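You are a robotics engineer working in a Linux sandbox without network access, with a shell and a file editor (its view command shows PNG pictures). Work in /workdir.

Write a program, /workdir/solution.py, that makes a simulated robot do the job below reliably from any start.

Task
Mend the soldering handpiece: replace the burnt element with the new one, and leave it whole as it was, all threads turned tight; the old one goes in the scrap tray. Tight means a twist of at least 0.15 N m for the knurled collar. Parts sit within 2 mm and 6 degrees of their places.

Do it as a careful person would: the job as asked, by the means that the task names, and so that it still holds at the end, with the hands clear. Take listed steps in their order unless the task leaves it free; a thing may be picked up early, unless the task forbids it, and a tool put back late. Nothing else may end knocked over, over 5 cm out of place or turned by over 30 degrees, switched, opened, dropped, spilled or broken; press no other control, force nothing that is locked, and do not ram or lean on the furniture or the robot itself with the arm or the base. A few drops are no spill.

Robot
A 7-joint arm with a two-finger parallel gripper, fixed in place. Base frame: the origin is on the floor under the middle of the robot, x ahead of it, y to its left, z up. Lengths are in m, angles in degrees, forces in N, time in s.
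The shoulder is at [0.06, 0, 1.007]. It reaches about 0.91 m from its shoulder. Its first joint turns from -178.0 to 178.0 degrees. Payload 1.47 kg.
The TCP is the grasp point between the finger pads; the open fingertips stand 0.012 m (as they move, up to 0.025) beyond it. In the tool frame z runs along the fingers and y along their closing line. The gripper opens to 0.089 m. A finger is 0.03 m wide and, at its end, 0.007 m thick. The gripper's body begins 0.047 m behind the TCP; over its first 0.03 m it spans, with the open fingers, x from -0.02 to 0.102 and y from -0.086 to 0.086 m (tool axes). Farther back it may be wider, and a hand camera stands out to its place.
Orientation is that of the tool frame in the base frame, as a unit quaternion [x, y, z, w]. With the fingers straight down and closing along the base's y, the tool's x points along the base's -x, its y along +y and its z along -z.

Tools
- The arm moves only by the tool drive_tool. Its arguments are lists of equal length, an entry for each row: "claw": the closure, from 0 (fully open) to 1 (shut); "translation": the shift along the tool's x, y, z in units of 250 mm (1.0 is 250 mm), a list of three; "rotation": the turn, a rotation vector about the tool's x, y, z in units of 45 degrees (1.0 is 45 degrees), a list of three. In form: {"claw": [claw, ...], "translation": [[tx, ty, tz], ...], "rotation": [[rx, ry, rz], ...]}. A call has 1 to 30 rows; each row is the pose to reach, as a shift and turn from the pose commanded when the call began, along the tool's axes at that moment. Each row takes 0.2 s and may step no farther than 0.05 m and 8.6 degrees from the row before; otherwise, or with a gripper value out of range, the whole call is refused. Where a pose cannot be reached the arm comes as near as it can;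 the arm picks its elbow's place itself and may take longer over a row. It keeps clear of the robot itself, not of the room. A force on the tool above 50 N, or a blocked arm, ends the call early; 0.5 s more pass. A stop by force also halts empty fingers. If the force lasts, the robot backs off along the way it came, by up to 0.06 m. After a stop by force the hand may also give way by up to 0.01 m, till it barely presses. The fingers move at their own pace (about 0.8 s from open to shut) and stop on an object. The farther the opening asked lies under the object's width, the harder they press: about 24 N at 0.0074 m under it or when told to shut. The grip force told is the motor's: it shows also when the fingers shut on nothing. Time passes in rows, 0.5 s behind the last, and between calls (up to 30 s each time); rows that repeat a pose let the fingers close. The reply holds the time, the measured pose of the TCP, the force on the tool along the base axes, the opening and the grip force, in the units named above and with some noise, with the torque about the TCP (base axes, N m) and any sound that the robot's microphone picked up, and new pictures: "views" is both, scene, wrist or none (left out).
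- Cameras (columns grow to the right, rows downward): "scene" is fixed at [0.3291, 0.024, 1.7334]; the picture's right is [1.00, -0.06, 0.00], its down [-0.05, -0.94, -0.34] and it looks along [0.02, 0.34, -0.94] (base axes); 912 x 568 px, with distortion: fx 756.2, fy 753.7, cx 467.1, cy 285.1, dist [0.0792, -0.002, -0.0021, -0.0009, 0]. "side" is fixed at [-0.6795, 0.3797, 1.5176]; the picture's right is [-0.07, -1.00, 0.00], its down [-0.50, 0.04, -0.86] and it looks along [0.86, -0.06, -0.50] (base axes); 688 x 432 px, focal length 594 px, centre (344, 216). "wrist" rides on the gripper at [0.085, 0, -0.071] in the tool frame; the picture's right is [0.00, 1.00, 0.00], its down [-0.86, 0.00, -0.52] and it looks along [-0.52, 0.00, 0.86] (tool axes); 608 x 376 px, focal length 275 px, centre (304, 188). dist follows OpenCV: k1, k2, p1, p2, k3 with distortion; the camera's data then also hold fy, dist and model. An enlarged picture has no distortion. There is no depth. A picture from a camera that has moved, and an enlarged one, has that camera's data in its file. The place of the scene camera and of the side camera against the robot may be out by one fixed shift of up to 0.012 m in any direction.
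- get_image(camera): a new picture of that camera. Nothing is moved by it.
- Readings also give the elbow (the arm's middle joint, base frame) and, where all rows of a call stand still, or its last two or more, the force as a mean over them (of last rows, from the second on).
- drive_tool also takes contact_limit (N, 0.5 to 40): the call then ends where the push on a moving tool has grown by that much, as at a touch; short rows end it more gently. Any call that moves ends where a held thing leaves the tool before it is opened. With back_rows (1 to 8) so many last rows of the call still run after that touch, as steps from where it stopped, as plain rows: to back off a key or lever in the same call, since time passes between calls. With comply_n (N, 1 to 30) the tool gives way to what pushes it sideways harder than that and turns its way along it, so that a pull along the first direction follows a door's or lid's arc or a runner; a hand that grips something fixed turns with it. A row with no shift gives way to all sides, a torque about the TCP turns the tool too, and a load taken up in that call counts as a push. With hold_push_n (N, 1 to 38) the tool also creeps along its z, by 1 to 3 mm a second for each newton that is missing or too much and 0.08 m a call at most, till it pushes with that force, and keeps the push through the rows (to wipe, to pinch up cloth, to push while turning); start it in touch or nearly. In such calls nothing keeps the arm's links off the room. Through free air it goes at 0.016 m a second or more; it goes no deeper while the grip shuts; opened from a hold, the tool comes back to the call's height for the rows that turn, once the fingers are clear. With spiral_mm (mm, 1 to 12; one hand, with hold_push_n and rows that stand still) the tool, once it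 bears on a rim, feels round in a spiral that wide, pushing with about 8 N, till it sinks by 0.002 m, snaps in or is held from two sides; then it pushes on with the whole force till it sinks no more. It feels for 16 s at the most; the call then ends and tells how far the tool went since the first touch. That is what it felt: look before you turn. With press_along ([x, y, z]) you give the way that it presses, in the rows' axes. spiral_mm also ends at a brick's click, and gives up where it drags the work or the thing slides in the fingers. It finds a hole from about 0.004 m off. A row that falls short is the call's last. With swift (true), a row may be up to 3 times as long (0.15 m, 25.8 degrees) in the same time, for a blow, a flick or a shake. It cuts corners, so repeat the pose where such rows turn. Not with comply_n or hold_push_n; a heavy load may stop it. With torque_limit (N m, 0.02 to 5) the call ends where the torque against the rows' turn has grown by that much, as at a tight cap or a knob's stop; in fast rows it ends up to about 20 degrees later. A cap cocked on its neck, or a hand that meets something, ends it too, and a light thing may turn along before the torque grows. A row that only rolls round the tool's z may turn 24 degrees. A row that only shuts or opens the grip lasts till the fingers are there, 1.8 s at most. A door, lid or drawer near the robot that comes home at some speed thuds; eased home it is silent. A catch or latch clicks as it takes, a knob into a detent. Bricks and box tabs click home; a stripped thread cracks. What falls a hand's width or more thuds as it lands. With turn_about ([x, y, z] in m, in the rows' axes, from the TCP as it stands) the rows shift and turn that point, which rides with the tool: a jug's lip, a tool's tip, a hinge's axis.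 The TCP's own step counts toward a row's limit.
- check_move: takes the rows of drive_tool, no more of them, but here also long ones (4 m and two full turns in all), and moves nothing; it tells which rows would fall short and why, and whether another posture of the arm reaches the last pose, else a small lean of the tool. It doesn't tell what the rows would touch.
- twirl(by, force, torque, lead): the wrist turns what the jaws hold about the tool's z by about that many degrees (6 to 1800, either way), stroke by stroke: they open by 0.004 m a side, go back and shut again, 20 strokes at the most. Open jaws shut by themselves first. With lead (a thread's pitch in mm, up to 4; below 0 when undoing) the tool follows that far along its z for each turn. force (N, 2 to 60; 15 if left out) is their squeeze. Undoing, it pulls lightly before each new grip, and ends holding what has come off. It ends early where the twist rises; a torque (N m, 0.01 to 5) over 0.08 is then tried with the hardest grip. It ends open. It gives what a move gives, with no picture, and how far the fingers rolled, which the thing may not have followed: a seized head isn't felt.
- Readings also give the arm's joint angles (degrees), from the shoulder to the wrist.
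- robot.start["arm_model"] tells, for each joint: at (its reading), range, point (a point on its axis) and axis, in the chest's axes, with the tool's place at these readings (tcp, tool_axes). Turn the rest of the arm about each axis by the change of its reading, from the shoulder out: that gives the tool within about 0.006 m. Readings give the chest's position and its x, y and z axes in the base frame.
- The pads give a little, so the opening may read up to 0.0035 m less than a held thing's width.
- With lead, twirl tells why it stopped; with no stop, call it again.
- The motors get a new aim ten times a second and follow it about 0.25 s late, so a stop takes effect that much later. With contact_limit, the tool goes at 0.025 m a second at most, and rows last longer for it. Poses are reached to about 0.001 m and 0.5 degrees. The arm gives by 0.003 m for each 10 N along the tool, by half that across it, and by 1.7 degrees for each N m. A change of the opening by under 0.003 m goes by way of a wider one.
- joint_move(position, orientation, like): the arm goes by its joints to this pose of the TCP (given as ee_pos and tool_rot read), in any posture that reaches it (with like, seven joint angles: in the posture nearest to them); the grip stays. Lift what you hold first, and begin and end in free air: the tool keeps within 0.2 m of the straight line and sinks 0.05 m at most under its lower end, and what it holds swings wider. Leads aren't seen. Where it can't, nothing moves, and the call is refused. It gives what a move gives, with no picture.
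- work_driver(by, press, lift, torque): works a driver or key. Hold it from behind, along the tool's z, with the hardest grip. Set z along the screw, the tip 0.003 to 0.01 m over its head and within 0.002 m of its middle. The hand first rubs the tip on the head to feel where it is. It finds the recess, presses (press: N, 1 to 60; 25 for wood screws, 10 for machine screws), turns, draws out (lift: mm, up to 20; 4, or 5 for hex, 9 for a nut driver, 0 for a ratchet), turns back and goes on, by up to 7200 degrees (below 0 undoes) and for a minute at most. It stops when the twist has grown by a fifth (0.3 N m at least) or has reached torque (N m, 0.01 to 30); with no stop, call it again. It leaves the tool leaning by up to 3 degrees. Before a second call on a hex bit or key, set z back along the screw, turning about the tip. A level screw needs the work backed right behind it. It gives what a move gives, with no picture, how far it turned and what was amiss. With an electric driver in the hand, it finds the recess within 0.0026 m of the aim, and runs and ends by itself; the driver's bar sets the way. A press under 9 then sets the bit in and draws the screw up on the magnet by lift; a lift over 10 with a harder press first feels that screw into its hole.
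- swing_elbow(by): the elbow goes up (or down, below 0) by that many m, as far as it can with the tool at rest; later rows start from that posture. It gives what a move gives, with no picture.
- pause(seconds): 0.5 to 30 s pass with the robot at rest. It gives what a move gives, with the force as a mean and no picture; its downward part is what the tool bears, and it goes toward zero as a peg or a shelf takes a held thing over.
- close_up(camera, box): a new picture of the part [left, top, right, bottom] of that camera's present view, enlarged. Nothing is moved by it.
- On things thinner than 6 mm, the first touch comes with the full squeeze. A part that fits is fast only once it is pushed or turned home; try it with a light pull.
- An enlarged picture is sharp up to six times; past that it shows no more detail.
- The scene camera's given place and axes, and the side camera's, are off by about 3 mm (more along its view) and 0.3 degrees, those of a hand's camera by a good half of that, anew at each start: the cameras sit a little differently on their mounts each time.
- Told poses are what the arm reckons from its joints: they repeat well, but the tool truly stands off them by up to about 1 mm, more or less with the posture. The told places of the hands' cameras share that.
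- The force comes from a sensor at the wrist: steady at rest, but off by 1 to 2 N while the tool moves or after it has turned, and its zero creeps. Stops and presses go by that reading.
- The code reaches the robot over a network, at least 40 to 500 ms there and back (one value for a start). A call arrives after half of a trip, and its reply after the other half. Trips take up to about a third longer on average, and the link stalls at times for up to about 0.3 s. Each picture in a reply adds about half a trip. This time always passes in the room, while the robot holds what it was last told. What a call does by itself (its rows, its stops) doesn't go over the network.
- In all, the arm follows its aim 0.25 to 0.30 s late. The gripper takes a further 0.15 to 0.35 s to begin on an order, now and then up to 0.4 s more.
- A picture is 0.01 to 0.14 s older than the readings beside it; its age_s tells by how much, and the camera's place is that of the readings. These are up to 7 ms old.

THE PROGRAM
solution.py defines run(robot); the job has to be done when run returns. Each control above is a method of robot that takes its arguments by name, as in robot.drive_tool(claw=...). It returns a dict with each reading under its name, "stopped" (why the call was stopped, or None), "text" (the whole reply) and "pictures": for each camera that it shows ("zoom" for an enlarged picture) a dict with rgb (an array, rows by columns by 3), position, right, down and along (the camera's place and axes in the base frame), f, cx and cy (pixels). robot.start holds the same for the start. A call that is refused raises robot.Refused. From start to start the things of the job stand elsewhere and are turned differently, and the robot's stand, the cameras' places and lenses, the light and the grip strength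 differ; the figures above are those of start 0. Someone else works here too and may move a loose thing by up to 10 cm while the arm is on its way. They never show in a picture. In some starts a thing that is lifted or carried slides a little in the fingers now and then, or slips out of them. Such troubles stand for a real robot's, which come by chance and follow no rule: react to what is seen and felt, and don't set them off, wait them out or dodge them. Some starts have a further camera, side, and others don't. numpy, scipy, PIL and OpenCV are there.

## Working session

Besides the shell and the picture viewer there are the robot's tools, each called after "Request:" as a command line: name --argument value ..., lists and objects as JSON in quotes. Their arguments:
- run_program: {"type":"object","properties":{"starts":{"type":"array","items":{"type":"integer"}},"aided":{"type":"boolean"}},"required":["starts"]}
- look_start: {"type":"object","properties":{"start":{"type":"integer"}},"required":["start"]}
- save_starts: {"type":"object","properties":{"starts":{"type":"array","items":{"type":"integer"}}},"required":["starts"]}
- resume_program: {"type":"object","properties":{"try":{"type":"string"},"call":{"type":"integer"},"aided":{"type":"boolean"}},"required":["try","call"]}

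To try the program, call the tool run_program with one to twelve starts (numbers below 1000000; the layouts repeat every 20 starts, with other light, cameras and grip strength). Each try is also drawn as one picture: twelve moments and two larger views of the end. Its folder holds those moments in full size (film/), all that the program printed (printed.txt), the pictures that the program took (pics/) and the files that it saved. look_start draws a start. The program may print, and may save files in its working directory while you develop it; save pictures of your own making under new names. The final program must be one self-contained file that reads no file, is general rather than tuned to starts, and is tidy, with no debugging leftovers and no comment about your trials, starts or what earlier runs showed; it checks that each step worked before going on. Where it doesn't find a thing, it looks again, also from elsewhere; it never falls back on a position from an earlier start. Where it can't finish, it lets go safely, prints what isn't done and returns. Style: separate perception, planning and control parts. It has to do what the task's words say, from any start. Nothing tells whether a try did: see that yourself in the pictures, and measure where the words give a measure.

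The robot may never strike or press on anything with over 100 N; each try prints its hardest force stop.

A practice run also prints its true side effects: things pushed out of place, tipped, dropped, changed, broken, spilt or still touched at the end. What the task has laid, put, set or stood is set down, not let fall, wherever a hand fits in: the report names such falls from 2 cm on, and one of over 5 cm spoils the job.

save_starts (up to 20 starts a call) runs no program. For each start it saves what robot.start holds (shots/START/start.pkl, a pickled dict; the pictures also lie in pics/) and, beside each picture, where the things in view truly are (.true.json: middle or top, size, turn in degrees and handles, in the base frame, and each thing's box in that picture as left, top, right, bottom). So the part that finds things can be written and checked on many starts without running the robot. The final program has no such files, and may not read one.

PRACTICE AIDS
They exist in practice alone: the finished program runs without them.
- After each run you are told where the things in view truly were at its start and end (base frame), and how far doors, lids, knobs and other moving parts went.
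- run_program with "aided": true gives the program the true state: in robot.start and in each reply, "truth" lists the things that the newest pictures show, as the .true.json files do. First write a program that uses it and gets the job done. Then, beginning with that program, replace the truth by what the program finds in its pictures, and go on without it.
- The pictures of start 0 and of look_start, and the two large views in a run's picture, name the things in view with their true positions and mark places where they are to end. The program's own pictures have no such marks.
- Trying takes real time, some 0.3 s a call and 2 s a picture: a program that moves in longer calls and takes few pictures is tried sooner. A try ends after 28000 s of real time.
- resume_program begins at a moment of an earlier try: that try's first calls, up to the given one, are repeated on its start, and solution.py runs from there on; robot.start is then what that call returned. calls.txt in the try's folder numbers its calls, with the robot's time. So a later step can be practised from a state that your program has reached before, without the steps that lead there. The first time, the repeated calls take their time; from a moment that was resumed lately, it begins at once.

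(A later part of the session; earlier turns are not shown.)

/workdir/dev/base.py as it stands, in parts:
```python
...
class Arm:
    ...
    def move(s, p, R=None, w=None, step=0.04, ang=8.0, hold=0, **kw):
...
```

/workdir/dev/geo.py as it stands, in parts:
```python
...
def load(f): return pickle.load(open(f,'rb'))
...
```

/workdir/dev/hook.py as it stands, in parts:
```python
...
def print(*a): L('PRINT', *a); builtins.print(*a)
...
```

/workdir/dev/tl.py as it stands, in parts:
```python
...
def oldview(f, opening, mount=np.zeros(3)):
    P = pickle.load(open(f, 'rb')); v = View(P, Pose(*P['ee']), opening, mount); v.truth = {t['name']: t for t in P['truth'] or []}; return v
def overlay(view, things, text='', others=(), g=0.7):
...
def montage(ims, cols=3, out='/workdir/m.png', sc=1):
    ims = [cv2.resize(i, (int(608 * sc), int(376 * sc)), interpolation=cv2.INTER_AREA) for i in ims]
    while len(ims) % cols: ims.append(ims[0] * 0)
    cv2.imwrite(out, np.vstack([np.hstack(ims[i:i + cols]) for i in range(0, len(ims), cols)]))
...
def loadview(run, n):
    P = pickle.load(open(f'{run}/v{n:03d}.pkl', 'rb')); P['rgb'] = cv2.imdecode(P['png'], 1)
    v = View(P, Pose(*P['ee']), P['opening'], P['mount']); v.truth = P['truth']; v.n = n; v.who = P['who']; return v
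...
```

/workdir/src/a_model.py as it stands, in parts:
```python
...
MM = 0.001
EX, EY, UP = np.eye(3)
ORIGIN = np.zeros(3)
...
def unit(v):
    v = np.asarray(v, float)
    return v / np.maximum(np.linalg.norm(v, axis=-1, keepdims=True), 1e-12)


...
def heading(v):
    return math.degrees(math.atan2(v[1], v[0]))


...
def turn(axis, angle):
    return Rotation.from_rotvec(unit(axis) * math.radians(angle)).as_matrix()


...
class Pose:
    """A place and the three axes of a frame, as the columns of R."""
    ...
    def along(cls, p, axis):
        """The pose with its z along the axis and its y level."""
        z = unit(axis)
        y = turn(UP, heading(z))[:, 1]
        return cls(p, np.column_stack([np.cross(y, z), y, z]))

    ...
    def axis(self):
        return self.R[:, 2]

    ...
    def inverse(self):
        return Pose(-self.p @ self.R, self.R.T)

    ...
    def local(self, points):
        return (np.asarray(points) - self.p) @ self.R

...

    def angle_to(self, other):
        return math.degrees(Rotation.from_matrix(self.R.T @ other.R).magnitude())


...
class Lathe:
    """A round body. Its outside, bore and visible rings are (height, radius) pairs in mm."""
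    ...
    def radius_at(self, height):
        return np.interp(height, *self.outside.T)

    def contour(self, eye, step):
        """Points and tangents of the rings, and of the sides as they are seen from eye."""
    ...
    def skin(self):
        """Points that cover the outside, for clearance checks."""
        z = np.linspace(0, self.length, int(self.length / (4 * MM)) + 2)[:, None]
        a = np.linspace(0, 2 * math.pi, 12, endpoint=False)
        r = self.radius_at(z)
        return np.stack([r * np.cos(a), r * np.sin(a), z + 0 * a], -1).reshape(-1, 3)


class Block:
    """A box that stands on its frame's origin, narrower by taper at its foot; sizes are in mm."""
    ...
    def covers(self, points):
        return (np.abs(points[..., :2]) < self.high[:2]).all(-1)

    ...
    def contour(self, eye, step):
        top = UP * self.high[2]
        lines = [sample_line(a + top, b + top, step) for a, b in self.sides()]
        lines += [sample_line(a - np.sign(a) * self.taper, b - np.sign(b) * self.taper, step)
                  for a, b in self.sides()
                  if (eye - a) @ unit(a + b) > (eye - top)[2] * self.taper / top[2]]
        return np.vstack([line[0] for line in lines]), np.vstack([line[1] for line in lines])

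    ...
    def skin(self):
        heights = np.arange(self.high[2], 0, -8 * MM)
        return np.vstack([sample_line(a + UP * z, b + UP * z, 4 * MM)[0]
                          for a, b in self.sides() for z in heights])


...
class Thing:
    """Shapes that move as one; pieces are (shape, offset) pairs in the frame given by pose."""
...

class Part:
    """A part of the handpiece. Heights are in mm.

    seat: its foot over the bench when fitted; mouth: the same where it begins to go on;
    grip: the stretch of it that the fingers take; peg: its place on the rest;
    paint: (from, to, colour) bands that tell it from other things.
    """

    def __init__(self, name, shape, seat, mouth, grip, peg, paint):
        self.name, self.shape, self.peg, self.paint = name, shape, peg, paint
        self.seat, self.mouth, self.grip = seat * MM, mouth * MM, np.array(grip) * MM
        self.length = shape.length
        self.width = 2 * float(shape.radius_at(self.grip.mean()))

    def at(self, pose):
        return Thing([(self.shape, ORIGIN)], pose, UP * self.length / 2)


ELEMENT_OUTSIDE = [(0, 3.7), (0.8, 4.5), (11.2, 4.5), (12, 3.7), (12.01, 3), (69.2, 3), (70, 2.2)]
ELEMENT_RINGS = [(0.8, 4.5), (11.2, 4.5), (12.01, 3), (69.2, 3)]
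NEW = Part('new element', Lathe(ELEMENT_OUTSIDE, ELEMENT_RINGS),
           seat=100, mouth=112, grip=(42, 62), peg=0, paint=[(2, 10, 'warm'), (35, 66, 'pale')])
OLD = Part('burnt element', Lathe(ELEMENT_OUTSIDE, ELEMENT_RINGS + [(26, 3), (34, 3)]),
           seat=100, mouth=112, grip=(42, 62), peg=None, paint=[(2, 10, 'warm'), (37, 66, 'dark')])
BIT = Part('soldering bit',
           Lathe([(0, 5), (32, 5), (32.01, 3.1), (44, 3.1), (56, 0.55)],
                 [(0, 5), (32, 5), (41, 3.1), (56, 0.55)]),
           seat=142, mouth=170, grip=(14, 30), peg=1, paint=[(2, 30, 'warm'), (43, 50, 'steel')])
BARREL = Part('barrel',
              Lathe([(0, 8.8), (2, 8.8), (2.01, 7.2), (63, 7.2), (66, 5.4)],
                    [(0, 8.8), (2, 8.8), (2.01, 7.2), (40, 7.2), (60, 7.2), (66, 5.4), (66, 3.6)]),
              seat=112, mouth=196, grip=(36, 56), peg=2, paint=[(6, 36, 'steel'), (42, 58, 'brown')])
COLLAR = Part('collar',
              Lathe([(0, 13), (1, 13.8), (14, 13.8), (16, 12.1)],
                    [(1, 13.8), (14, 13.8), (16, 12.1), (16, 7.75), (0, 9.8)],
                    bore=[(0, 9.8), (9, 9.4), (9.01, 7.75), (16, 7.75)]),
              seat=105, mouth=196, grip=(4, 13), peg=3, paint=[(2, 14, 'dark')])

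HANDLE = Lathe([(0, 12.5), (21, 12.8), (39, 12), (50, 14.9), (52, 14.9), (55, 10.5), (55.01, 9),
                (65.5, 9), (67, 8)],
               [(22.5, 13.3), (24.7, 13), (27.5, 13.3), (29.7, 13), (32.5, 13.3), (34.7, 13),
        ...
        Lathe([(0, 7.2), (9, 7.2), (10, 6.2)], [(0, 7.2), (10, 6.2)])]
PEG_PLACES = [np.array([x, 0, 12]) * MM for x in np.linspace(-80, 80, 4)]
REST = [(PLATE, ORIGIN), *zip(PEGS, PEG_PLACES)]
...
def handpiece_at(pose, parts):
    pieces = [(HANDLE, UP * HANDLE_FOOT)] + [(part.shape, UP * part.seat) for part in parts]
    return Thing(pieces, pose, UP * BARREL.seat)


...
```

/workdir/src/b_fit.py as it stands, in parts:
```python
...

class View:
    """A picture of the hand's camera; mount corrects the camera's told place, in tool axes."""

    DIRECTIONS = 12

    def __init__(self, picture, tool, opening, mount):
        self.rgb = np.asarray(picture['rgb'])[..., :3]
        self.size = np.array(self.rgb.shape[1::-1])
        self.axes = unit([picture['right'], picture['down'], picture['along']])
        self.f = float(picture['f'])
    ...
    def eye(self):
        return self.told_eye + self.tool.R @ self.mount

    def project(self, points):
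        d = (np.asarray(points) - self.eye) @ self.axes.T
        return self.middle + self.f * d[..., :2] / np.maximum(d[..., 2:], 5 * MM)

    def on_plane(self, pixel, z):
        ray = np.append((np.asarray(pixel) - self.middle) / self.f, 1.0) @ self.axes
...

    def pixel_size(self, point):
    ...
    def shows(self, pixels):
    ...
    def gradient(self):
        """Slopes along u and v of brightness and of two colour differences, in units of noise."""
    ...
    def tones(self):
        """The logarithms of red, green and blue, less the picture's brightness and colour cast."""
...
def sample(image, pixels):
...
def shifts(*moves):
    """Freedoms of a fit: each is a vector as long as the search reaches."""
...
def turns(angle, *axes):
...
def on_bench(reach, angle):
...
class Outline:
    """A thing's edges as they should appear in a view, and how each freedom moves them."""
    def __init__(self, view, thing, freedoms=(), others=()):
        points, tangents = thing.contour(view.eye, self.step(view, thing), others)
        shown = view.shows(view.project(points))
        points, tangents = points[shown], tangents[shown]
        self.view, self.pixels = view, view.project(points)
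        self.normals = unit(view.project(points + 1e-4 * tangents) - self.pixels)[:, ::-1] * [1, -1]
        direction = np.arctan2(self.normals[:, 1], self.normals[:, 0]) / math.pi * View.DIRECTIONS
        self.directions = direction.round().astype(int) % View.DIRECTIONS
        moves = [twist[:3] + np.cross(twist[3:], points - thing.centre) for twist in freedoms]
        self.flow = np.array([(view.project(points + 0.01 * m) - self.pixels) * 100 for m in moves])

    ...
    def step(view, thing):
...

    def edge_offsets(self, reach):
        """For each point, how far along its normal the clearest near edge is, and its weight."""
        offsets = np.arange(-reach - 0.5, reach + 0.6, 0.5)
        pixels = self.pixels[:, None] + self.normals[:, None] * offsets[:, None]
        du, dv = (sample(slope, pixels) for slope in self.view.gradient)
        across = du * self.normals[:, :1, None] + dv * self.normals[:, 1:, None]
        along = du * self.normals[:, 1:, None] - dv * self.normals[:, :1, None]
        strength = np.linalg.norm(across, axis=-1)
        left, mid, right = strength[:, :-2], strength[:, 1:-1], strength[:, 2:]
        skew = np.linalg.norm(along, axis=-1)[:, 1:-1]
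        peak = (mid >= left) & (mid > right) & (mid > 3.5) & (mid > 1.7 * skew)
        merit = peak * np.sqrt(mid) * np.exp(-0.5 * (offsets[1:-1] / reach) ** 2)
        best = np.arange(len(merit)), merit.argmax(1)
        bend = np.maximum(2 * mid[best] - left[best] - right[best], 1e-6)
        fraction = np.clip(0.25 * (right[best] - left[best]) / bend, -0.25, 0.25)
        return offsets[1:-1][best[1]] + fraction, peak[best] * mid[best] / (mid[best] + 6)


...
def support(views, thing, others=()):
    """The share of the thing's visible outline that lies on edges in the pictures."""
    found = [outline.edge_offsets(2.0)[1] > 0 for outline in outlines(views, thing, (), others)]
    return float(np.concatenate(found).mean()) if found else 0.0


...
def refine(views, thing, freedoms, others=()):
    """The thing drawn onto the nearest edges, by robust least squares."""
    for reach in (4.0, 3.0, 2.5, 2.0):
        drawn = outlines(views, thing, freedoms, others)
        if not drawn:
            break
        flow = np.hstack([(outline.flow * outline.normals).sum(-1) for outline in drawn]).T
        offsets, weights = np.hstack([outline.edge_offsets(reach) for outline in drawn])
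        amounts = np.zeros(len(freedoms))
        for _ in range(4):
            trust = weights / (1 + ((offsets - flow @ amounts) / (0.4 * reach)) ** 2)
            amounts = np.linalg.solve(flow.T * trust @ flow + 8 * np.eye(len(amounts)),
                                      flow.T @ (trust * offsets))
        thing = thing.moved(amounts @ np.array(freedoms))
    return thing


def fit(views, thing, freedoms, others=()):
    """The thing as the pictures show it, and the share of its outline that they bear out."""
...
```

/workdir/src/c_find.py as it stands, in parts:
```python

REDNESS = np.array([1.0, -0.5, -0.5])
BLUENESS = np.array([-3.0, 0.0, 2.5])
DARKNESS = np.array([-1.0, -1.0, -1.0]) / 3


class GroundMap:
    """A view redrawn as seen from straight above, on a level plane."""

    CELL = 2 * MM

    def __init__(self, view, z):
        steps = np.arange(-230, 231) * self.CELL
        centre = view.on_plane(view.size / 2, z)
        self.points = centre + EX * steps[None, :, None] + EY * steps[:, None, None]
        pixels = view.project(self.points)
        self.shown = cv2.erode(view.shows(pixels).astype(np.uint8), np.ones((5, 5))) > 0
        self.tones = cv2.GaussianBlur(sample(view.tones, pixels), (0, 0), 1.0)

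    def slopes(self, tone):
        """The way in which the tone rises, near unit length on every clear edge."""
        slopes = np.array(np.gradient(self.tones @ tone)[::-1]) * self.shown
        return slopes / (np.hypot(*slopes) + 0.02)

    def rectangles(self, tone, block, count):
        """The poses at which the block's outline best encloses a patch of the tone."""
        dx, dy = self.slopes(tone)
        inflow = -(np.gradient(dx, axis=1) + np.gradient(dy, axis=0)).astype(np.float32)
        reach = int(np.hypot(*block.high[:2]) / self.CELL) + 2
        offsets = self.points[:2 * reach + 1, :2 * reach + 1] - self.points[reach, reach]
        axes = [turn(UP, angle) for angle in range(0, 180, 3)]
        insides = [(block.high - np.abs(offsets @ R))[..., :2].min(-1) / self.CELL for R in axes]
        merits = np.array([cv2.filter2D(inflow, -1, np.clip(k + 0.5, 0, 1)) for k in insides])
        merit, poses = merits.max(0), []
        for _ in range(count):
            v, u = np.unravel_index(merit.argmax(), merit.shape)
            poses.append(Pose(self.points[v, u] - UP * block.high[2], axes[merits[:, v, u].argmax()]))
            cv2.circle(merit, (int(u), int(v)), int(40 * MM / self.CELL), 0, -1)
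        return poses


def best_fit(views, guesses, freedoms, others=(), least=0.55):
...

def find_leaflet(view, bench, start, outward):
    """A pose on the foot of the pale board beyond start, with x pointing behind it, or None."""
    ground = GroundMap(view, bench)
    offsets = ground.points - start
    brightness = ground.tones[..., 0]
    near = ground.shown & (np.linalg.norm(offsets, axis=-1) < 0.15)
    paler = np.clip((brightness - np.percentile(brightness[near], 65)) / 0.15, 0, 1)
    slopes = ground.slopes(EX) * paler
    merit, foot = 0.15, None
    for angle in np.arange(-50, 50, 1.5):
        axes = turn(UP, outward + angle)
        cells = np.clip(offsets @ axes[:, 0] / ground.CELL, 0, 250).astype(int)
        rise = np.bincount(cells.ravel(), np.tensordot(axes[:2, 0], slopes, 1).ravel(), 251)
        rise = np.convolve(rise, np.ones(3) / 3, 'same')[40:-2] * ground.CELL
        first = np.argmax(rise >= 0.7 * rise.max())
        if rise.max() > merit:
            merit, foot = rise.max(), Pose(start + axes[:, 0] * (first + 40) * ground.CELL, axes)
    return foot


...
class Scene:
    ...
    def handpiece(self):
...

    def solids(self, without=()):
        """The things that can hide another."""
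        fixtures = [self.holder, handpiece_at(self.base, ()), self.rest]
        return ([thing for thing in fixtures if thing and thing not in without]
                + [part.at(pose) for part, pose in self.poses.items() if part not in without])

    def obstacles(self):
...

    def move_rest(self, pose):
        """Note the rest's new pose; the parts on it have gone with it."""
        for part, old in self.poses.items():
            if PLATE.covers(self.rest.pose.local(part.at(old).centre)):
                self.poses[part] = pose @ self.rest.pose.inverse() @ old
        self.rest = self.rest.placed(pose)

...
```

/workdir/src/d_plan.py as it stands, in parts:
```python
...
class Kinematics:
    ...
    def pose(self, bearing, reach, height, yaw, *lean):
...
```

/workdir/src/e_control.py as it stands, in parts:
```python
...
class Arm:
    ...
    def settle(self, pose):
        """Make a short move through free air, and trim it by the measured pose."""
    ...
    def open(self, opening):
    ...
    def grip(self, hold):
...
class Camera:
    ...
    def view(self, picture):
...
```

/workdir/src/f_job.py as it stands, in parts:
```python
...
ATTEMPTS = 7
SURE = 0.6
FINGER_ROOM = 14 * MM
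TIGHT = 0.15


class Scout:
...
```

View /workdir/m.png

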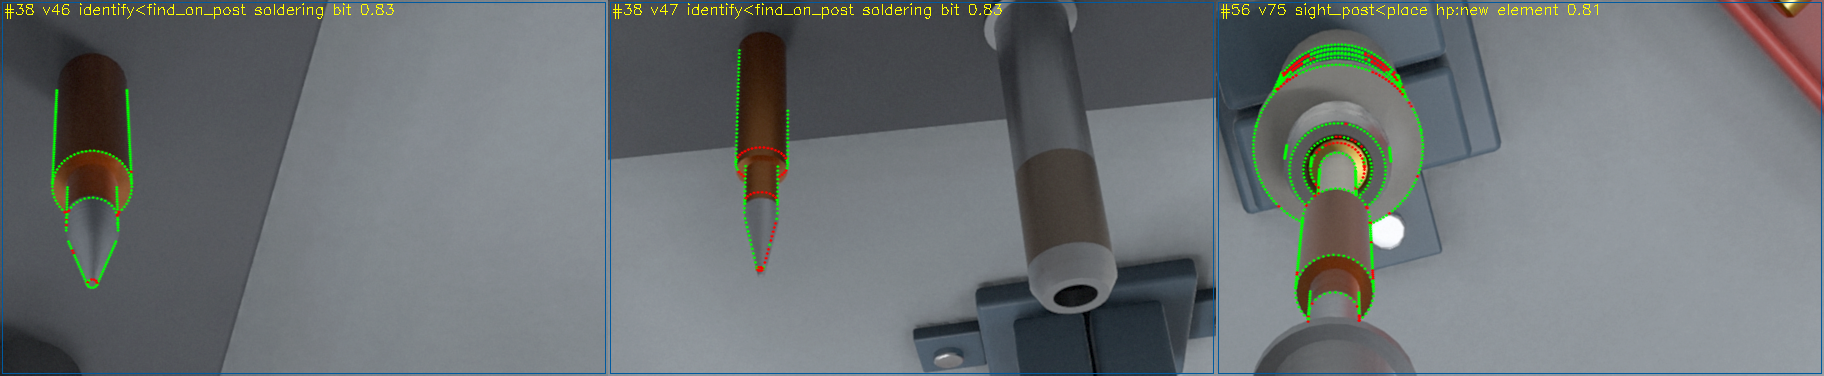

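```bash
cd /workdir; cat > dev/t7.py <<'EOF'
exec(open('/workdir/dev/tl.py').read())
ims=[]
H=eval(sys.argv[1])
for run,c,ns in (('011_start0',(.42896,.37091,.74014),(15,16,17,34)),('011_start23',(.46366,.54769,.74006),(12,13,14,26))):
    run='/workdir/runs/'+run; V=[loadview(run,n) for n in ns]; print([v.who for v in V])
    hp=handpiece_at(Pose(c),(COLLAR,BARREL,BIT))
    R=[fit(V[:3],Thing(H,Pose(c,turn(UP,a))),turns(15,UP),[hp]) for a in range(0,180,20)]
    print([(round(heading(t.pose.R[:,0])),round(s,2)) for t,s in R]); T=max(R,key=lambda r:r[1])[0]
    for v in V:
        p=np.array(c)+UP*.02; u=v.project(p); z=v.pixel_size(p)/0.0003; M=np.array([[z,0,225-z*u[0]],[0,z,225-z*u[1]]])
        im=cv2.warpAffine(np.clip((v.rgb[:,:,::-1]/255.)**.7*330,0,255).astype(np.uint8),M,(450,450),flags=cv2.INTER_CUBIC)
        o=Outline(v,T,(),[hp])
        for p in o.pixels: cv2.circle(im,tuple((M@[*p,1]).astype(int)),1,(0,255,0),-1)
        ims.append(im)
cv2.imwrite('m.png',np.vstack([np.hstack(ims[:4]),np.hstack(ims[4:8])]))
EOF
python3 dev/t7.py "[(Block(58, 76, 8), ORIGIN), (Block(94, 20, 4), ORIGIN),(Block(46, 52, 45), ORIGIN)]"
```

```text
['wide<overviews', 'wide<overviews', 'wide<overviews', 'wide<sight_post']
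[(15, 0.26), (17, 0.28), (37, 0.43), (53, 0.45), (73, 0.28), (100, 0.2), (124, 0.35), (147, 0.35), (156, 0.35)]
['zoom<measure_handpiece', 'wide<overviews', 'wide<overviews', 'wide<review']
[(-11, 0.24), (30, 0.4), (49, 0.48), (55, 0.46), (73, 0.33), (98, 0.17), (128, 0.38), (128, 0.37), (158, 0.33)]
```

View /workdir/m.png

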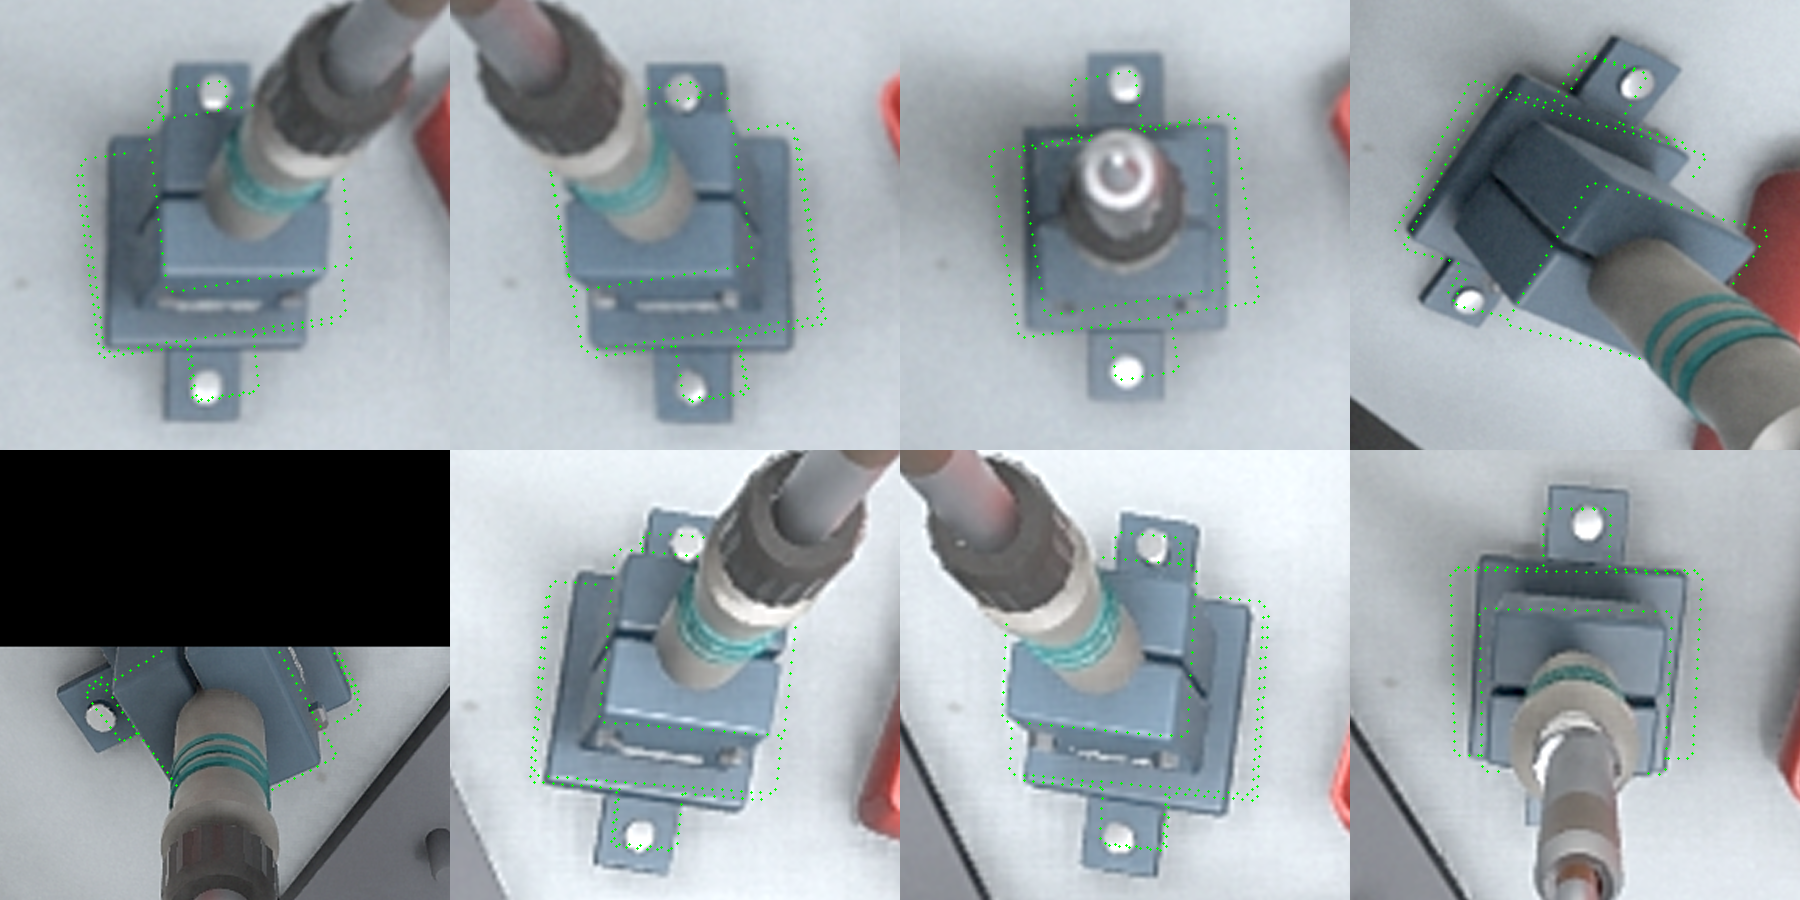

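```bash
cd /workdir; cat > dev/t8.py <<'EOF'
exec(open('/workdir/dev/tl.py').read())
D=[]
for run,c,ns,a in (('011_start0',(.42896,.37091,.74014),(15,16,17,34,25),45),('011_start23',(.46366,.54769,.74006),(12,13,14,15,26),46)):
    run='/workdir/runs/'+run; D.append(([loadview(run,n) for n in ns],handpiece_at(Pose(c),(COLLAR,BARREL,BIT)),Pose(c,turn(UP,a))))
def score(x):
    H=[(Block(*x[i:i+3]),ORIGIN) for i in (0,3,6)]; s=[]
    for V,hp,P in D:
        for v in V:
            T=refine([v],Thing(H,P),on_bench(.002,3),[hp]); o,w=Outline(v,T,(),[hp]).edge_offsets(2.); s.append(np.mean((w>0)/(1+(o/.8)**2)))
    return np.mean(s)
x=np.array([62,62,8,108,23,4,43,46,45.]); b=score(x)
for st in (2,1,1):
    for i in range(9):
        for d in (st,-st):
            y=x.copy(); y[i]+=d; s=score(y)
            if s>b: x,b=y,s
    print(x,b)
EOF
time python3 dev/t8.py; python3 - <<'EOF'
import json,glob
for i in range(20):
    T={}
    for f in glob.glob(f'/workdir/shots/{i}/**/*.true.json',recursive=True):
        d=json.load(open(f)); d=d if isinstance(d,list) else d.get('things',d)
        for t in d: T[t['name']]=t
    print(i,[(k[:12],t.get('turn')) for k,t in T.items() if 'turn' in t and k[:5] in('knurl','black','steel','holde','blue ','handl')])
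EOF
```

```text
[ 64.  64.   6. 108.  25.   4.  43.  48.  45.] 0.6379927355787042
[ 64.  64.   7. 108.  25.   4.  43.  48.  45.] 0.6398293747676804
[ 64.  64.   7. 108.  25.   4.  43.  48.  45.] 0.6398293747676804
0 []
1 []
2 []
3 []
4 []
5 []
6 []
7 []
8 []
9 []
10 []
11 []
12 []
13 []
14 []
15 []
16 []
17 []
18 []
19 []
real	0m13.418s
user	0m13.526s
sys	0m0.080s
```

```bash
cd /workdir; python3 - <<'EOF'
import re,numpy as np
for r in ('011_start0','011_start23'):
    Q=np.array([[int(x) for x in m.split()] for m in re.findall(r' q \[([^]]*)\]',open(f'runs/{r}/log.txt').read())])
    print(Q.min(0),Q.max(0),Q[-1])
import pickle
s=pickle.load(open('shots/0/start.pkl','rb')); print(s['arm_model']['range']); print(s.keys())
EOF
cat dev/t2.py dev/t3.py; ls runs; ls shots/0 shots/0/pics; head -c 900 shots/0/pics/*wrist*.true.json
```

```text
[ -43  -54  -26   63  -66   24 -117] [ 68  74  96 151  39  99 141] [ 49  20 -26  89  35  89  58]
[  7 -45 -18  56 -60  36 -98] [ 75  57  58 144  22  91 108] [ 36  30  42  79 -50  73 -94]
[[-175.0, 175.0], [-116.0, 118.0], [-175.0, 175.0], [-3.0, 181.0], [-175.0, 175.0], [-95.0, 178.0], [-175.0, 175.0]]
dict_keys(['stopped', 'text', 'time_s', 'ee_pos', 'tool_rot', 'contact_force', 'moment', 'width', 'finger_force', 'joint angles', 'elbow', 'chest position', 'chest axes', 'pictures', 'arm_model'])
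exec(open('/workdir/dev/tl.py').read())
for i in range(20):
    s=pickle.load(open(f'shots/{i}/start.pkl','rb')); T={}
    for c in('scene','side','wrist'):
        for t in json.load(open(f'shots/{i}/pics/000_{c}.true.json'))['things']: T[t['name']]=t
    v=View(s['pictures']['wrist'],Pose(s['ee_pos'],Rotation.from_quat(s['tool_rot']).as_matrix()),s['width'],np.zeros(3))
    p=spot_tray(v); print(i,None if p is None else (p-T['scrap']['top'])*1000)
ims=[]
for f in sorted(glob.glob('runs/007_start*/over.pkl')):
    t0=time.time(); v=oldview(f,.0887); v2=oldview(f.replace('over','rest'),.08); T=v.truth
    p=spot_tray(v); tray=find_tray(v,p[2]-.028,.04); b=tray.pose.p[2]
    pl=find_plate(v,b); hp=find_handpiece([v],b)
    lf=find_leaflet(v,b,hp.pose.p,heading(hp.pose.p))
    print(f,(p-T['scrap']['top'])*1000,(tray.pose.p-T['scrap']['top'])*1000,pl and (pl.pose.p-T['black peg rest']['centre'])*1000,(hp.pose.p+UP*.113-T['knurled collar']['centre'])*1000,[t and round(support([v],t),2) for t in (tray,pl,hp)],lf and heading(lf.R[:,0]),time.time()-t0)
    im=overlay(v,[t for t in (tray,pl,hp) if t])
    if lf: cv2.line(im,*[tuple(q) for q in v.project(lf.apply([[0,-.2,0],[0,.2,0]])).astype(int)],(0,0,255),1)
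    ims.append(im)
montage(ims)
exec(open('/workdir/dev/tl.py').read())
def world(i):
    s=pickle.load(open(f'shots/{i}/start.pkl','rb')); T={}
    for c in('scene','side','wrist'):
        for t in json.load(open(f'shots/{i}/pics/000_{c}.true.json'))['things']: T[t['name']]=t
    sc=Scene(Pose(at_height(T['knurled collar']['centre'],.74),turn(UP,45)))
    if 'black peg rest' in T: sc.rest=Thing(REST,Pose(at_height(T['black peg rest']['centre'],.74),turn(UP,T['black peg rest']['yaw']+90)))
    else:
        R=turn(UP,T['new element']['yaw']+90); sc.rest=Thing(REST,Pose(at_height(T['new element']['centre'],.74)+R[:,0]*.08,R))
    sc.tray=Thing([(TRAY,ORIGIN)],Pose(at_height(T['scrap']['top'],.74),turn(UP,T['scrap']['yaw']+90)))
    u=turn(UP,45)[:,0]; d=max(sc.base.p@u+.13,sc.rest.pose.apply([.11,0,0])@u+.04)
    sc.leaflet=Pose(sc.base.p+u*(d-sc.base.p@u),turn(UP,45))
    K=Kinematics(s); P=Planner(K,sc); sc.poses[NEW]=Pose(P.peg(NEW).foot)
    return K,sc,P
if __name__=='__main__':
  for i in map(int,sys.argv[1:]):
    K,sc,P=world(i); t0=time.time()
    st=P.stroke_start(.845,.042); out=[f'{i} stroke {K.coordinates(st)[3]:.0f}/{angle_between(st.axis,-UP):.0f}']; now=st
    for part,site in ((COLLAR,P.peg),(BARREL,P.peg),(BIT,P.peg),(OLD,P.scrap),(NEW,P.seat),(BIT,P.seat),(BARREL,P.seat),(COLLAR,P.seat)):
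        pose=sc.poses[part]; op=part.width+.014; g=P.grasp(part,pose,site(part),op)
        if g is None: out.append(part.name+' NONE'); continue
        tool=P.gripping(part,pose,*g,op); hold=Hold.taken(part,pose,tool,op); del sc.poses[part]
        pl=P.placing(hold,site(part),tool); sc.poses[part]=pl@hold.pose
        out.append('%s p%d y%.0f>%.0f s%.1f/%.1f'%(part.name[-5:],g[1],K.coordinates(tool)[3],K.coordinates(pl)[3],*K.strain([tool,pl])))
    print(' | '.join(out),'%.0fs'%(time.time()-t0))
002_start0
003_start0
004_start0
005_start0
006_start0
007_start23
007_start24
007_start26
007_start29
007_start30
007_start34
007_start35
007_start39
008_start23
009_start0
010_start0
011_start0
011_start23
012_start0
013_start0
shots/0:
pics
start.pkl

shots/0/pics:
000_scene.json
000_scene.png
000_scene.true.json
000_side.json
000_side.png
000_side.true.json
000_wrist.json
000_wrist.png
000_wrist.true.json
{"time_s": 0.0, "things": [{"name": "copper soldering bit", "centre": [0.428, 0.371, 0.91], "size": [0.01, 0.01, 0.056], "yaw": -45.0, "tilt": 0, "foot_top_z": [0.882, 0.938], "box": [277, 293, 281, 306]}, {"name": "steel barrel", "centre": [0.428, 0.371, 0.885], "size": [0.018, 0.018, 0.066], "yaw": -45.0, "tilt": 0, "foot_top_z": [0.852, 0.918], "box": [275, 263, 286, 296]}, {"name": "new element", "centre": [0.232, 0.402, 0.787], "size": [0.009, 0.009, 0.07], "yaw": -52.0, "tilt": 0, "foot_top_z": [0.752, 0.822], "box": [296, 138, 302, 156]}, {"name": "knurled collar", "centre": [0.428, 0.371, 0.853], "size": [0.028, 0.028, 0.016], "yaw": -45.0, "tilt": 0, "foot_top_z": [0.845, 0.861], "box": [274, 254, 290, 270]}, {"name": "scrap", "top": [0.523, 0.28, 0.744], "size": [0.084, 0.124], "yaw": -14.0}, {"name": "black peg rest", "centre": [0.295, 0.451, 0.756], "size": [0.06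, 0.22, 0.032
```

```bash
cd /workdir; cp -r src /tmp/src_v1; python3 - <<'EOF'
import re
p='src/a_model.py'; s=open(p).read()
a=s.index('class Part:'); b=s.index('PEG_PLACES =')
s=s[:a]+'''class Part:
    """A part of the handpiece. Heights are in mm.

    seat: its foot over the bench when fitted; mouth: the same where it begins to go on;
    grip: the stretch of it that the fingers take; peg: its place on the rest.
    """

    def __init__(self, name, shape, seat, mouth, grip, peg):
        self.name, self.shape, self.peg = name, shape, peg
        self.seat, self.mouth, self.grip = seat * MM, mouth * MM, np.array(grip) * MM
        self.length, self.radius = shape.length, shape.radius
        self.width = 2 * float(shape.radius_at(self.grip.mean()))

    def at(self, pose):
        return Thing([(self.shape, ORIGIN)], pose, UP * self.length / 2)

    def lying(self, spot, axis):
        """The part's pose when it rests on a level spot with its axis along the given one."""
        middle = spot + UP * (self.length / 2 if abs(axis[2]) > 0.5 else self.radius)
        return Pose.along(middle - axis * self.length / 2, axis)


ELEMENT_OUTSIDE = [(0, 3.7), (0.8, 4.5), (11.2, 4.5), (12, 3.7), (12.01, 3), (69.2, 3), (70, 2.2)]
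ELEMENT_RINGS = [(0.8, 4.5), (11.2, 4.5), (12.01, 3), (70, 2.2)]
NEW = Part('new element', Lathe(ELEMENT_OUTSIDE, ELEMENT_RINGS),
           seat=100, mouth=112, grip=(42, 62), peg=0)
OLD = Part('burnt element', Lathe(ELEMENT_OUTSIDE, ELEMENT_RINGS + [(26, 3), (34, 3)]),
           seat=100, mouth=112, grip=(42, 62), peg=None)
BIT = Part('soldering bit',
           Lathe([(0, 5), (32, 5), (32.01, 3.1), (44, 3.1), (56, 0.55)],
                 [(0, 5), (32, 5), (41, 3.1), (56, 0.55)]),
           seat=142, mouth=170, grip=(14, 30), peg=1)
BARREL = Part('barrel',
              Lathe([(0, 8.8), (2, 8.8), (2.01, 7.2), (63, 7.2), (66, 5.4)],
                    [(0, 8.8), (2, 8.8), (2.01, 7.2), (40, 7.2), (60, 7.2), (66, 5.4), (66, 3.6)]),
              seat=112, mouth=196, grip=(36, 56), peg=2)
COLLAR = Part('collar',
              Lathe([(0, 13.4), (1, 13.8), (12.7, 13.8), (15.8, 12)],
                    [(0, 13.4), (12.7, 13.8), (15.8, 12), (15.8, 7.6), (0, 9.8)],
                    bore=[(0, 9.8), (9, 9.4), (9.01, 7.6), (15.8, 7.6)]),
              seat=105, mouth=196, grip=(4, 13), peg=3)

HANDLE = Lathe([(0, 12.5), (21, 12.8), (39, 12), (50, 14.9), (52, 14.9), (55, 10.5), (55.01, 9),
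                (65.5, 9), (67, 7.6)],
               [(22.5, 13.3), (24.7, 13), (27.5, 13.3), (29.7, 13), (32.5, 13.3), (34.7, 13),
                (52, 14.9), (67, 7.6), (67, 5.3)], bore=[(54.9, 0), (55, 4.7), (66, 4.7), (67, 5.3)])
HANDLE_FOOT = 45 * MM
HOLDER_BULK = Block(62, 62, 15)
HOLDER = [(Block(64, 64, 7), ORIGIN), (Block(108, 25, 4), ORIGIN), (Block(43, 48, 45), ORIGIN)]
TRAY = Block(130, 90, 28, taper=4)
TRAY_FLOOR = 4 * MM
PLATE = Block(219.5, 59.5, 12)
PEGS = [Lathe([(0, 9), (14, 9)], [(0, 9), (14, 9)], bore=[(0, 5), (14, 5.7)]),
        Lathe([(0, 2.5), (15, 2.5), (16, 1.5)], [(0, 2.5), (16, 1.5)]),
        Lathe([(0, 4.7), (19, 4.7), (20, 3.7)], [(0, 4.7), (20, 3.7)]),
        Lathe([(0, 6.4), (9, 6.4), (10, 5.3)], [(0, 6.4), (10, 5.3)])]
'''+s[b:]
open(p,'w').write(s)

p='src/b_fit.py'; s=open(p).read()
s=s.replace('''        self.view, self.pixels = view, view.project(points)
''','''        self.view, self.pixels = view, view.project(points)
        self.slack = max(2.0, 0.35 * MM / view.pixel_size(thing.centre))
''')
s=s.replace('''    def edge_offsets(self, reach):
        """For each point, how far along its normal the clearest near edge is, and its weight."""
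        offsets = np.arange(-reach - 0.5, reach + 0.6, 0.5)
''','''    def edge_offsets(self, looseness=1.0):
        """For each point: how far along its normal the clearest near edge is, its weight, and
        how far the search went."""
        reach = round(2 * looseness * self.slack) / 2
        offsets = np.arange(-reach - 0.5, reach + 0.6, 0.5)
''')
s=s.replace('''        return offsets[1:-1][best[1]] + fraction, peak[best] * mid[best] / (mid[best] + 6)
''','''        weights = peak[best] * mid[best] / (mid[best] + 6)
        return offsets[1:-1][best[1]] + fraction, weights, np.full(len(weights), reach)
''')
s=s.replace("outline.edge_offsets(2.0)[1]","outline.edge_offsets()[1]")
s=s.replace("for reach in (4.0, 3.0, 2.5, 2.0):","for looseness in (2.0, 1.5, 1.25, 1.0):")
s=s.replace("offsets, weights = np.hstack([outline.edge_offsets(reach) for outline in drawn])","offsets, weights, reach = np.hstack([outline.edge_offsets(looseness) for outline in drawn])")
open(p,'w').write(s)
EOF
sed -i 's/edge_offsets(2.0)/edge_offsets()/' dev/tl.py
cat > dev/t9.py <<'EOF'
exec(open('/workdir/dev/tl.py').read())
V=[oldview(f,.0887) for f in sorted(glob.glob('runs/007_start*/over.pkl'))][:4]+[loadview('runs/011_start0',2),loadview('runs/011_start23',2)]
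ims=[]
for v in V:
    g=lambda f: cv2.cvtColor(np.clip(128+f*200,0,255).astype(np.uint8),cv2.COLOR_GRAY2BGR)
    ims+=[overlay(v,[]),g(2*(v.tones@[-1,0,1.])),g(np.minimum(2*(v.tones@[-1,0,1.]),v.tones@DARKNESS))]
montage(ims,6,sc=.5)
EOF
python3 dev/t9.py
```

```text
(no output)
```

View /workdir/m.png

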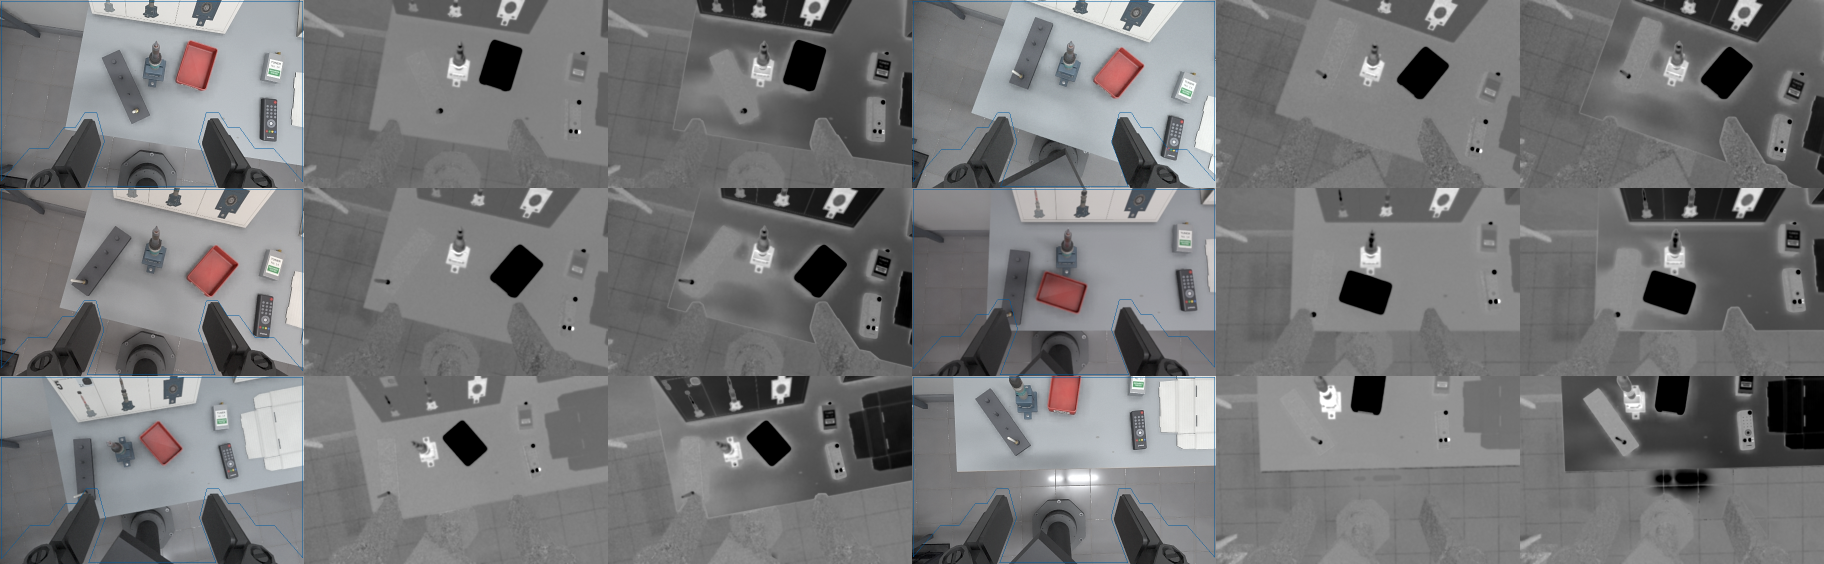

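```bash
cd /workdir; cat >> src/b_fit.py <<'EOF'


def best_fit(views, guesses, freedoms, others=(), least=SURE):
    """The best of the fits that begin at the guesses, or None if the pictures bear none out."""
    fits = [fit(views, guess, freedoms, others) for guess in guesses]
    thing, share = max(fits, key=lambda found: found[1], default=(None, 0.0))
    return thing if share >= least else None


def plainest_fit(views, guess, choices):
    """The fit with the first choice of freedoms that does about as well as any, or None."""
    fits = [fit(views, guess, freedoms) for freedoms in choices]
    enough = max(max(share for _, share in fits) - 0.06, SURE)
    return next((thing for thing, share in fits if share >= enough), None)


def depth_freedoms(thing, first_eye, second_eye):
    """What a look from the first eye leaves open, for a look from the second to settle."""
    ray = unit(thing.centre - first_eye)
    across = unit(np.cross(ray, thing.centre - second_eye))
    return shifts(ray * 25 * MM, across * 2 * MM) + turns(15, unit(np.cross(ray, thing.pose.axis)))


def loose_freedoms(axis, reach):
    """How a part may have rolled, or come to lean, from where it was thought to lie."""
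    if abs(axis[2]) > 0.8:
        return shifts(EX * reach, EY * reach, UP * 12 * MM) + turns(25, EX, EY)
    return on_bench(reach, 25) + shifts(UP * 12 * MM) + turns(25, unit(np.cross(UP, axis)))
EOF
python3 - <<'EOF'
p='/workdir/src/b_fit.py'; s=open(p).read()
s=s.replace('''class View:
''','''SURE = 0.6


class View:
''',1)
open(p,'w').write(s)
p='/workdir/src/c_find.py'; s=open(p).read()
a=s.index('def find_leaflet')
s='''

REDNESS = np.array([1.0, -0.5, -0.5])
BLUENESS = np.array([-1.0, 0.0, 1.0])
DARKNESS = np.array([-1.0, -1.0, -1.0]) / 3


class GroundMap:
    """A view redrawn as seen from straight above, on the level plane through centre."""

    CELL = 2 * MM

    def __init__(self, view, centre):
        steps = np.arange(-230, 231) * self.CELL
        self.points = centre + EX * steps[None, :, None] + EY * steps[:, None, None]
        self.pixels = view.project(self.points)
        self.shown = cv2.erode(view.shows(self.pixels).astype(np.uint8), np.ones((5, 5))) > 0
        self.tones = sample(view.tones, self.pixels)

    @classmethod
    def at_height(cls, view, z):
        return cls(view, view.on_plane(view.size / 2, z))

    def slopes(self, field):
        """The way in which the field rises, near unit length on every clear edge."""
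        slopes = np.array(np.gradient(cv2.GaussianBlur(field, (0, 0), 1.0))[::-1]) * self.shown
        return slopes / (np.hypot(*slopes) + 0.02)

    def rectangles(self, field, block, count):
        """The poses at which the block's top best encloses a patch where the field is high."""
        dx, dy = self.slopes(field)
        inflow = -(np.gradient(dx, axis=1) + np.gradient(dy, axis=0)).astype(np.float32)
        reach = int(np.hypot(*block.high[:2]) / self.CELL) + 2
        offsets = self.points[:2 * reach + 1, :2 * reach + 1] - self.points[reach, reach]
        axes = [turn(UP, angle) for angle in range(0, 180, 3)]
        insides = [(block.high - np.abs(offsets @ R))[..., :2].min(-1) / self.CELL for R in axes]
        merits = np.array([cv2.filter2D(inflow, -1, np.clip(k + 0.5, 0, 1)) for k in insides])
        merit, poses = merits.max(0), []
        for _ in range(count):
            v, u = np.unravel_index(merit.argmax(), merit.shape)
            foot = self.points[v, u] - UP * block.high[2]
            poses.append(Pose(foot, axes[merits[:, v, u].argmax()]))
            cv2.circle(merit, (int(u), int(v)), int(30 * MM / self.CELL), 0, -1)
        return poses


def spot_tray(view):
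    """Roughly the middle of the tray's rim, from the largest red patch and its size, or None."""
    red = (view.tones @ REDNESS > 0.5).astype(np.uint8) * view.clear
    patches, _ = cv2.findContours(cv2.morphologyEx(red, cv2.MORPH_OPEN, np.ones((5, 5))),
                                  cv2.RETR_EXTERNAL, cv2.CHAIN_APPROX_SIMPLE)
    patch = max(patches, key=cv2.contourArea, default=None)
    if patch is None or cv2.contourArea(patch) < 400:
        return None
    rays = np.array([view.on_plane(p, view.eye[2] - 1) - view.eye for p in patch[:, 0]])
    middle, sides, _ = cv2.minAreaRect(rays[:, :2].astype(np.float32))
    return view.eye + np.append(middle, -1) * math.sqrt(4 * TRAY.high[:2].prod() / np.prod(sides))


def find_tray(view, bench, doubt=0.0):
    """The tray, on a bench whose distance is in doubt by that share; None if it is not seen."""
    ground = GroundMap.at_height(view, bench + TRAY.high[2])
    pose, = ground.rectangles(ground.tones @ REDNESS, TRAY, 1)
    return best_fit([view], [Thing([(TRAY, ORIGIN)], pose)],
                    on_bench(8 * MM, 5) + shifts(doubt * (pose.p - view.eye)))


def find_plate(view, bench):
    """The rest's plate, with either end first; None if it is not seen."""
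    ground = GroundMap.at_height(view, bench + PLATE.high[2])
    poses = ground.rectangles(ground.tones @ DARKNESS, PLATE, 2)
    return best_fit([view], [Thing([(PLATE, ORIGIN)], pose) for pose in poses],
                    on_bench(12 * MM, 4), least=0.7)


def clearest(views, finder, bench):
    """Of what the finder finds in each view, the one that all the views bear out best."""
    found = filter(None, (finder(view, bench) for view in views))
    best = max(found, key=lambda thing: support(views, thing), default=None)
    return best and refine(views, best, on_bench(2 * MM, 1))


def is_gone(view, thing, others):
    """Whether the view should show a good part of the thing, and does not."""
    whole = len(thing.contour(view.eye, Outline.step(view, thing))[0])
    if len(Outline(view, thing, (), others).pixels) < 0.3 * whole:
        return False
    return support([view], refine([view], thing, on_bench(3 * MM, 2), others), others) < SURE


def spot_holders(view, bench):
    """Whole handpieces at the places that look most like the blue holder."""
    ground = GroundMap.at_height(view, bench + HOLDER_BULK.high[2])
    poses = ground.rectangles(np.maximum(ground.tones @ BLUENESS, 0.15), HOLDER_BULK, 5)
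    return [handpiece_at(pose, (COLLAR, BARREL, BIT)) for pose in poses]


def spot_stray(view, before, part, bench, known):
    """Spots where something of the part's size has come to lie since the view before."""
    unexplained = np.ones(view.rgb.shape[:2], np.float32)
    for thing in known:
        outline = np.clip(view.project(thing.skin()), -2e4, 2e4).astype(np.int32)
        cv2.fillConvexPoly(unexplained, cv2.convexHull(outline), 0)
    centre = view.on_plane(view.size / 2, bench + part.radius)
    now, then = GroundMap(view, centre), GroundMap(before, centre)
    change = now.tones - then.tones
    change = np.linalg.norm(change - np.median(change[now.shown], axis=0), axis=-1)
    change *= sample(cv2.erode(unexplained, np.ones((7, 7))), now.pixels)
    footprint = Block(max(part.length, part.width) / MM, part.width / MM + 4, part.radius / MM)
    return now.rectangles(np.maximum(change, 0.08), footprint, 3)


def resting_ways(part, spot):
    """The ways in which the part may rest on a spot whose x runs along what was seen there."""
    if part.length > part.width:
        axes = [spot.R[:, 0], -spot.R[:, 0]]
    else:
        axes = [UP, -UP] + [turn(UP, angle)[:, 0] for angle in range(0, 360, 45)]
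    return [part.at(part.lying(spot.p, axis)) for axis in axes]


'''+s[a:]
s=s.replace('''    ground = GroundMap(view, bench)
''','''    ground = GroundMap.at_height(view, bench)
''').replace("ground.slopes(EX) * paler","ground.slopes(brightness) * paler")
a=s.index('    def move_rest(self, pose):')
s=s[:a]+'''    def move(self, thing, pose):
        """Note the new pose of the rest or the tray; the parts on it have gone with it."""
        block = thing.pieces[0][0]
        if pose.R[:, 0] @ thing.pose.R[:, 0] < 0:
            pose = pose.spun(180)
        for part, old in self.poses.items():
            if block.covers(thing.pose.local(part.at(old).centre)):
                self.poses[part] = pose @ thing.pose.inverse() @ old
        thing.pose = pose
'''
s=s.replace('''    def solids(self, without=()):
        """The things that can hide another."""
        fixtures = [self.holder, handpiece_at(self.base, ()), self.rest]
        return ([thing for thing in fixtures if thing and thing not in without]
                + [part.at(pose) for part, pose in self.poses.items() if part not in without])
''','''    def parts(self, without=None):
        return [part.at(pose) for part, pose in self.poses.items() if part is not without]

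    def solids(self, without=None):
        """The things that can hide another."""
        fixtures = [self.holder, handpiece_at(self.base, ()), self.rest]
        return [thing for thing in fixtures if thing not in (None, without)] + self.parts(without)
''')
open(p,'w').write(s)
p='/workdir/src/a_model.py'; s=open(p).read()
s=s.replace('''    def angle_to(self, other):''','''    def spun(self, angle):
        return Pose(self.p, self.R @ turn(UP, angle))

    def angle_to(self, other):''')
open(p,'w').write(s)
EOF
```

```text
(no output)
```

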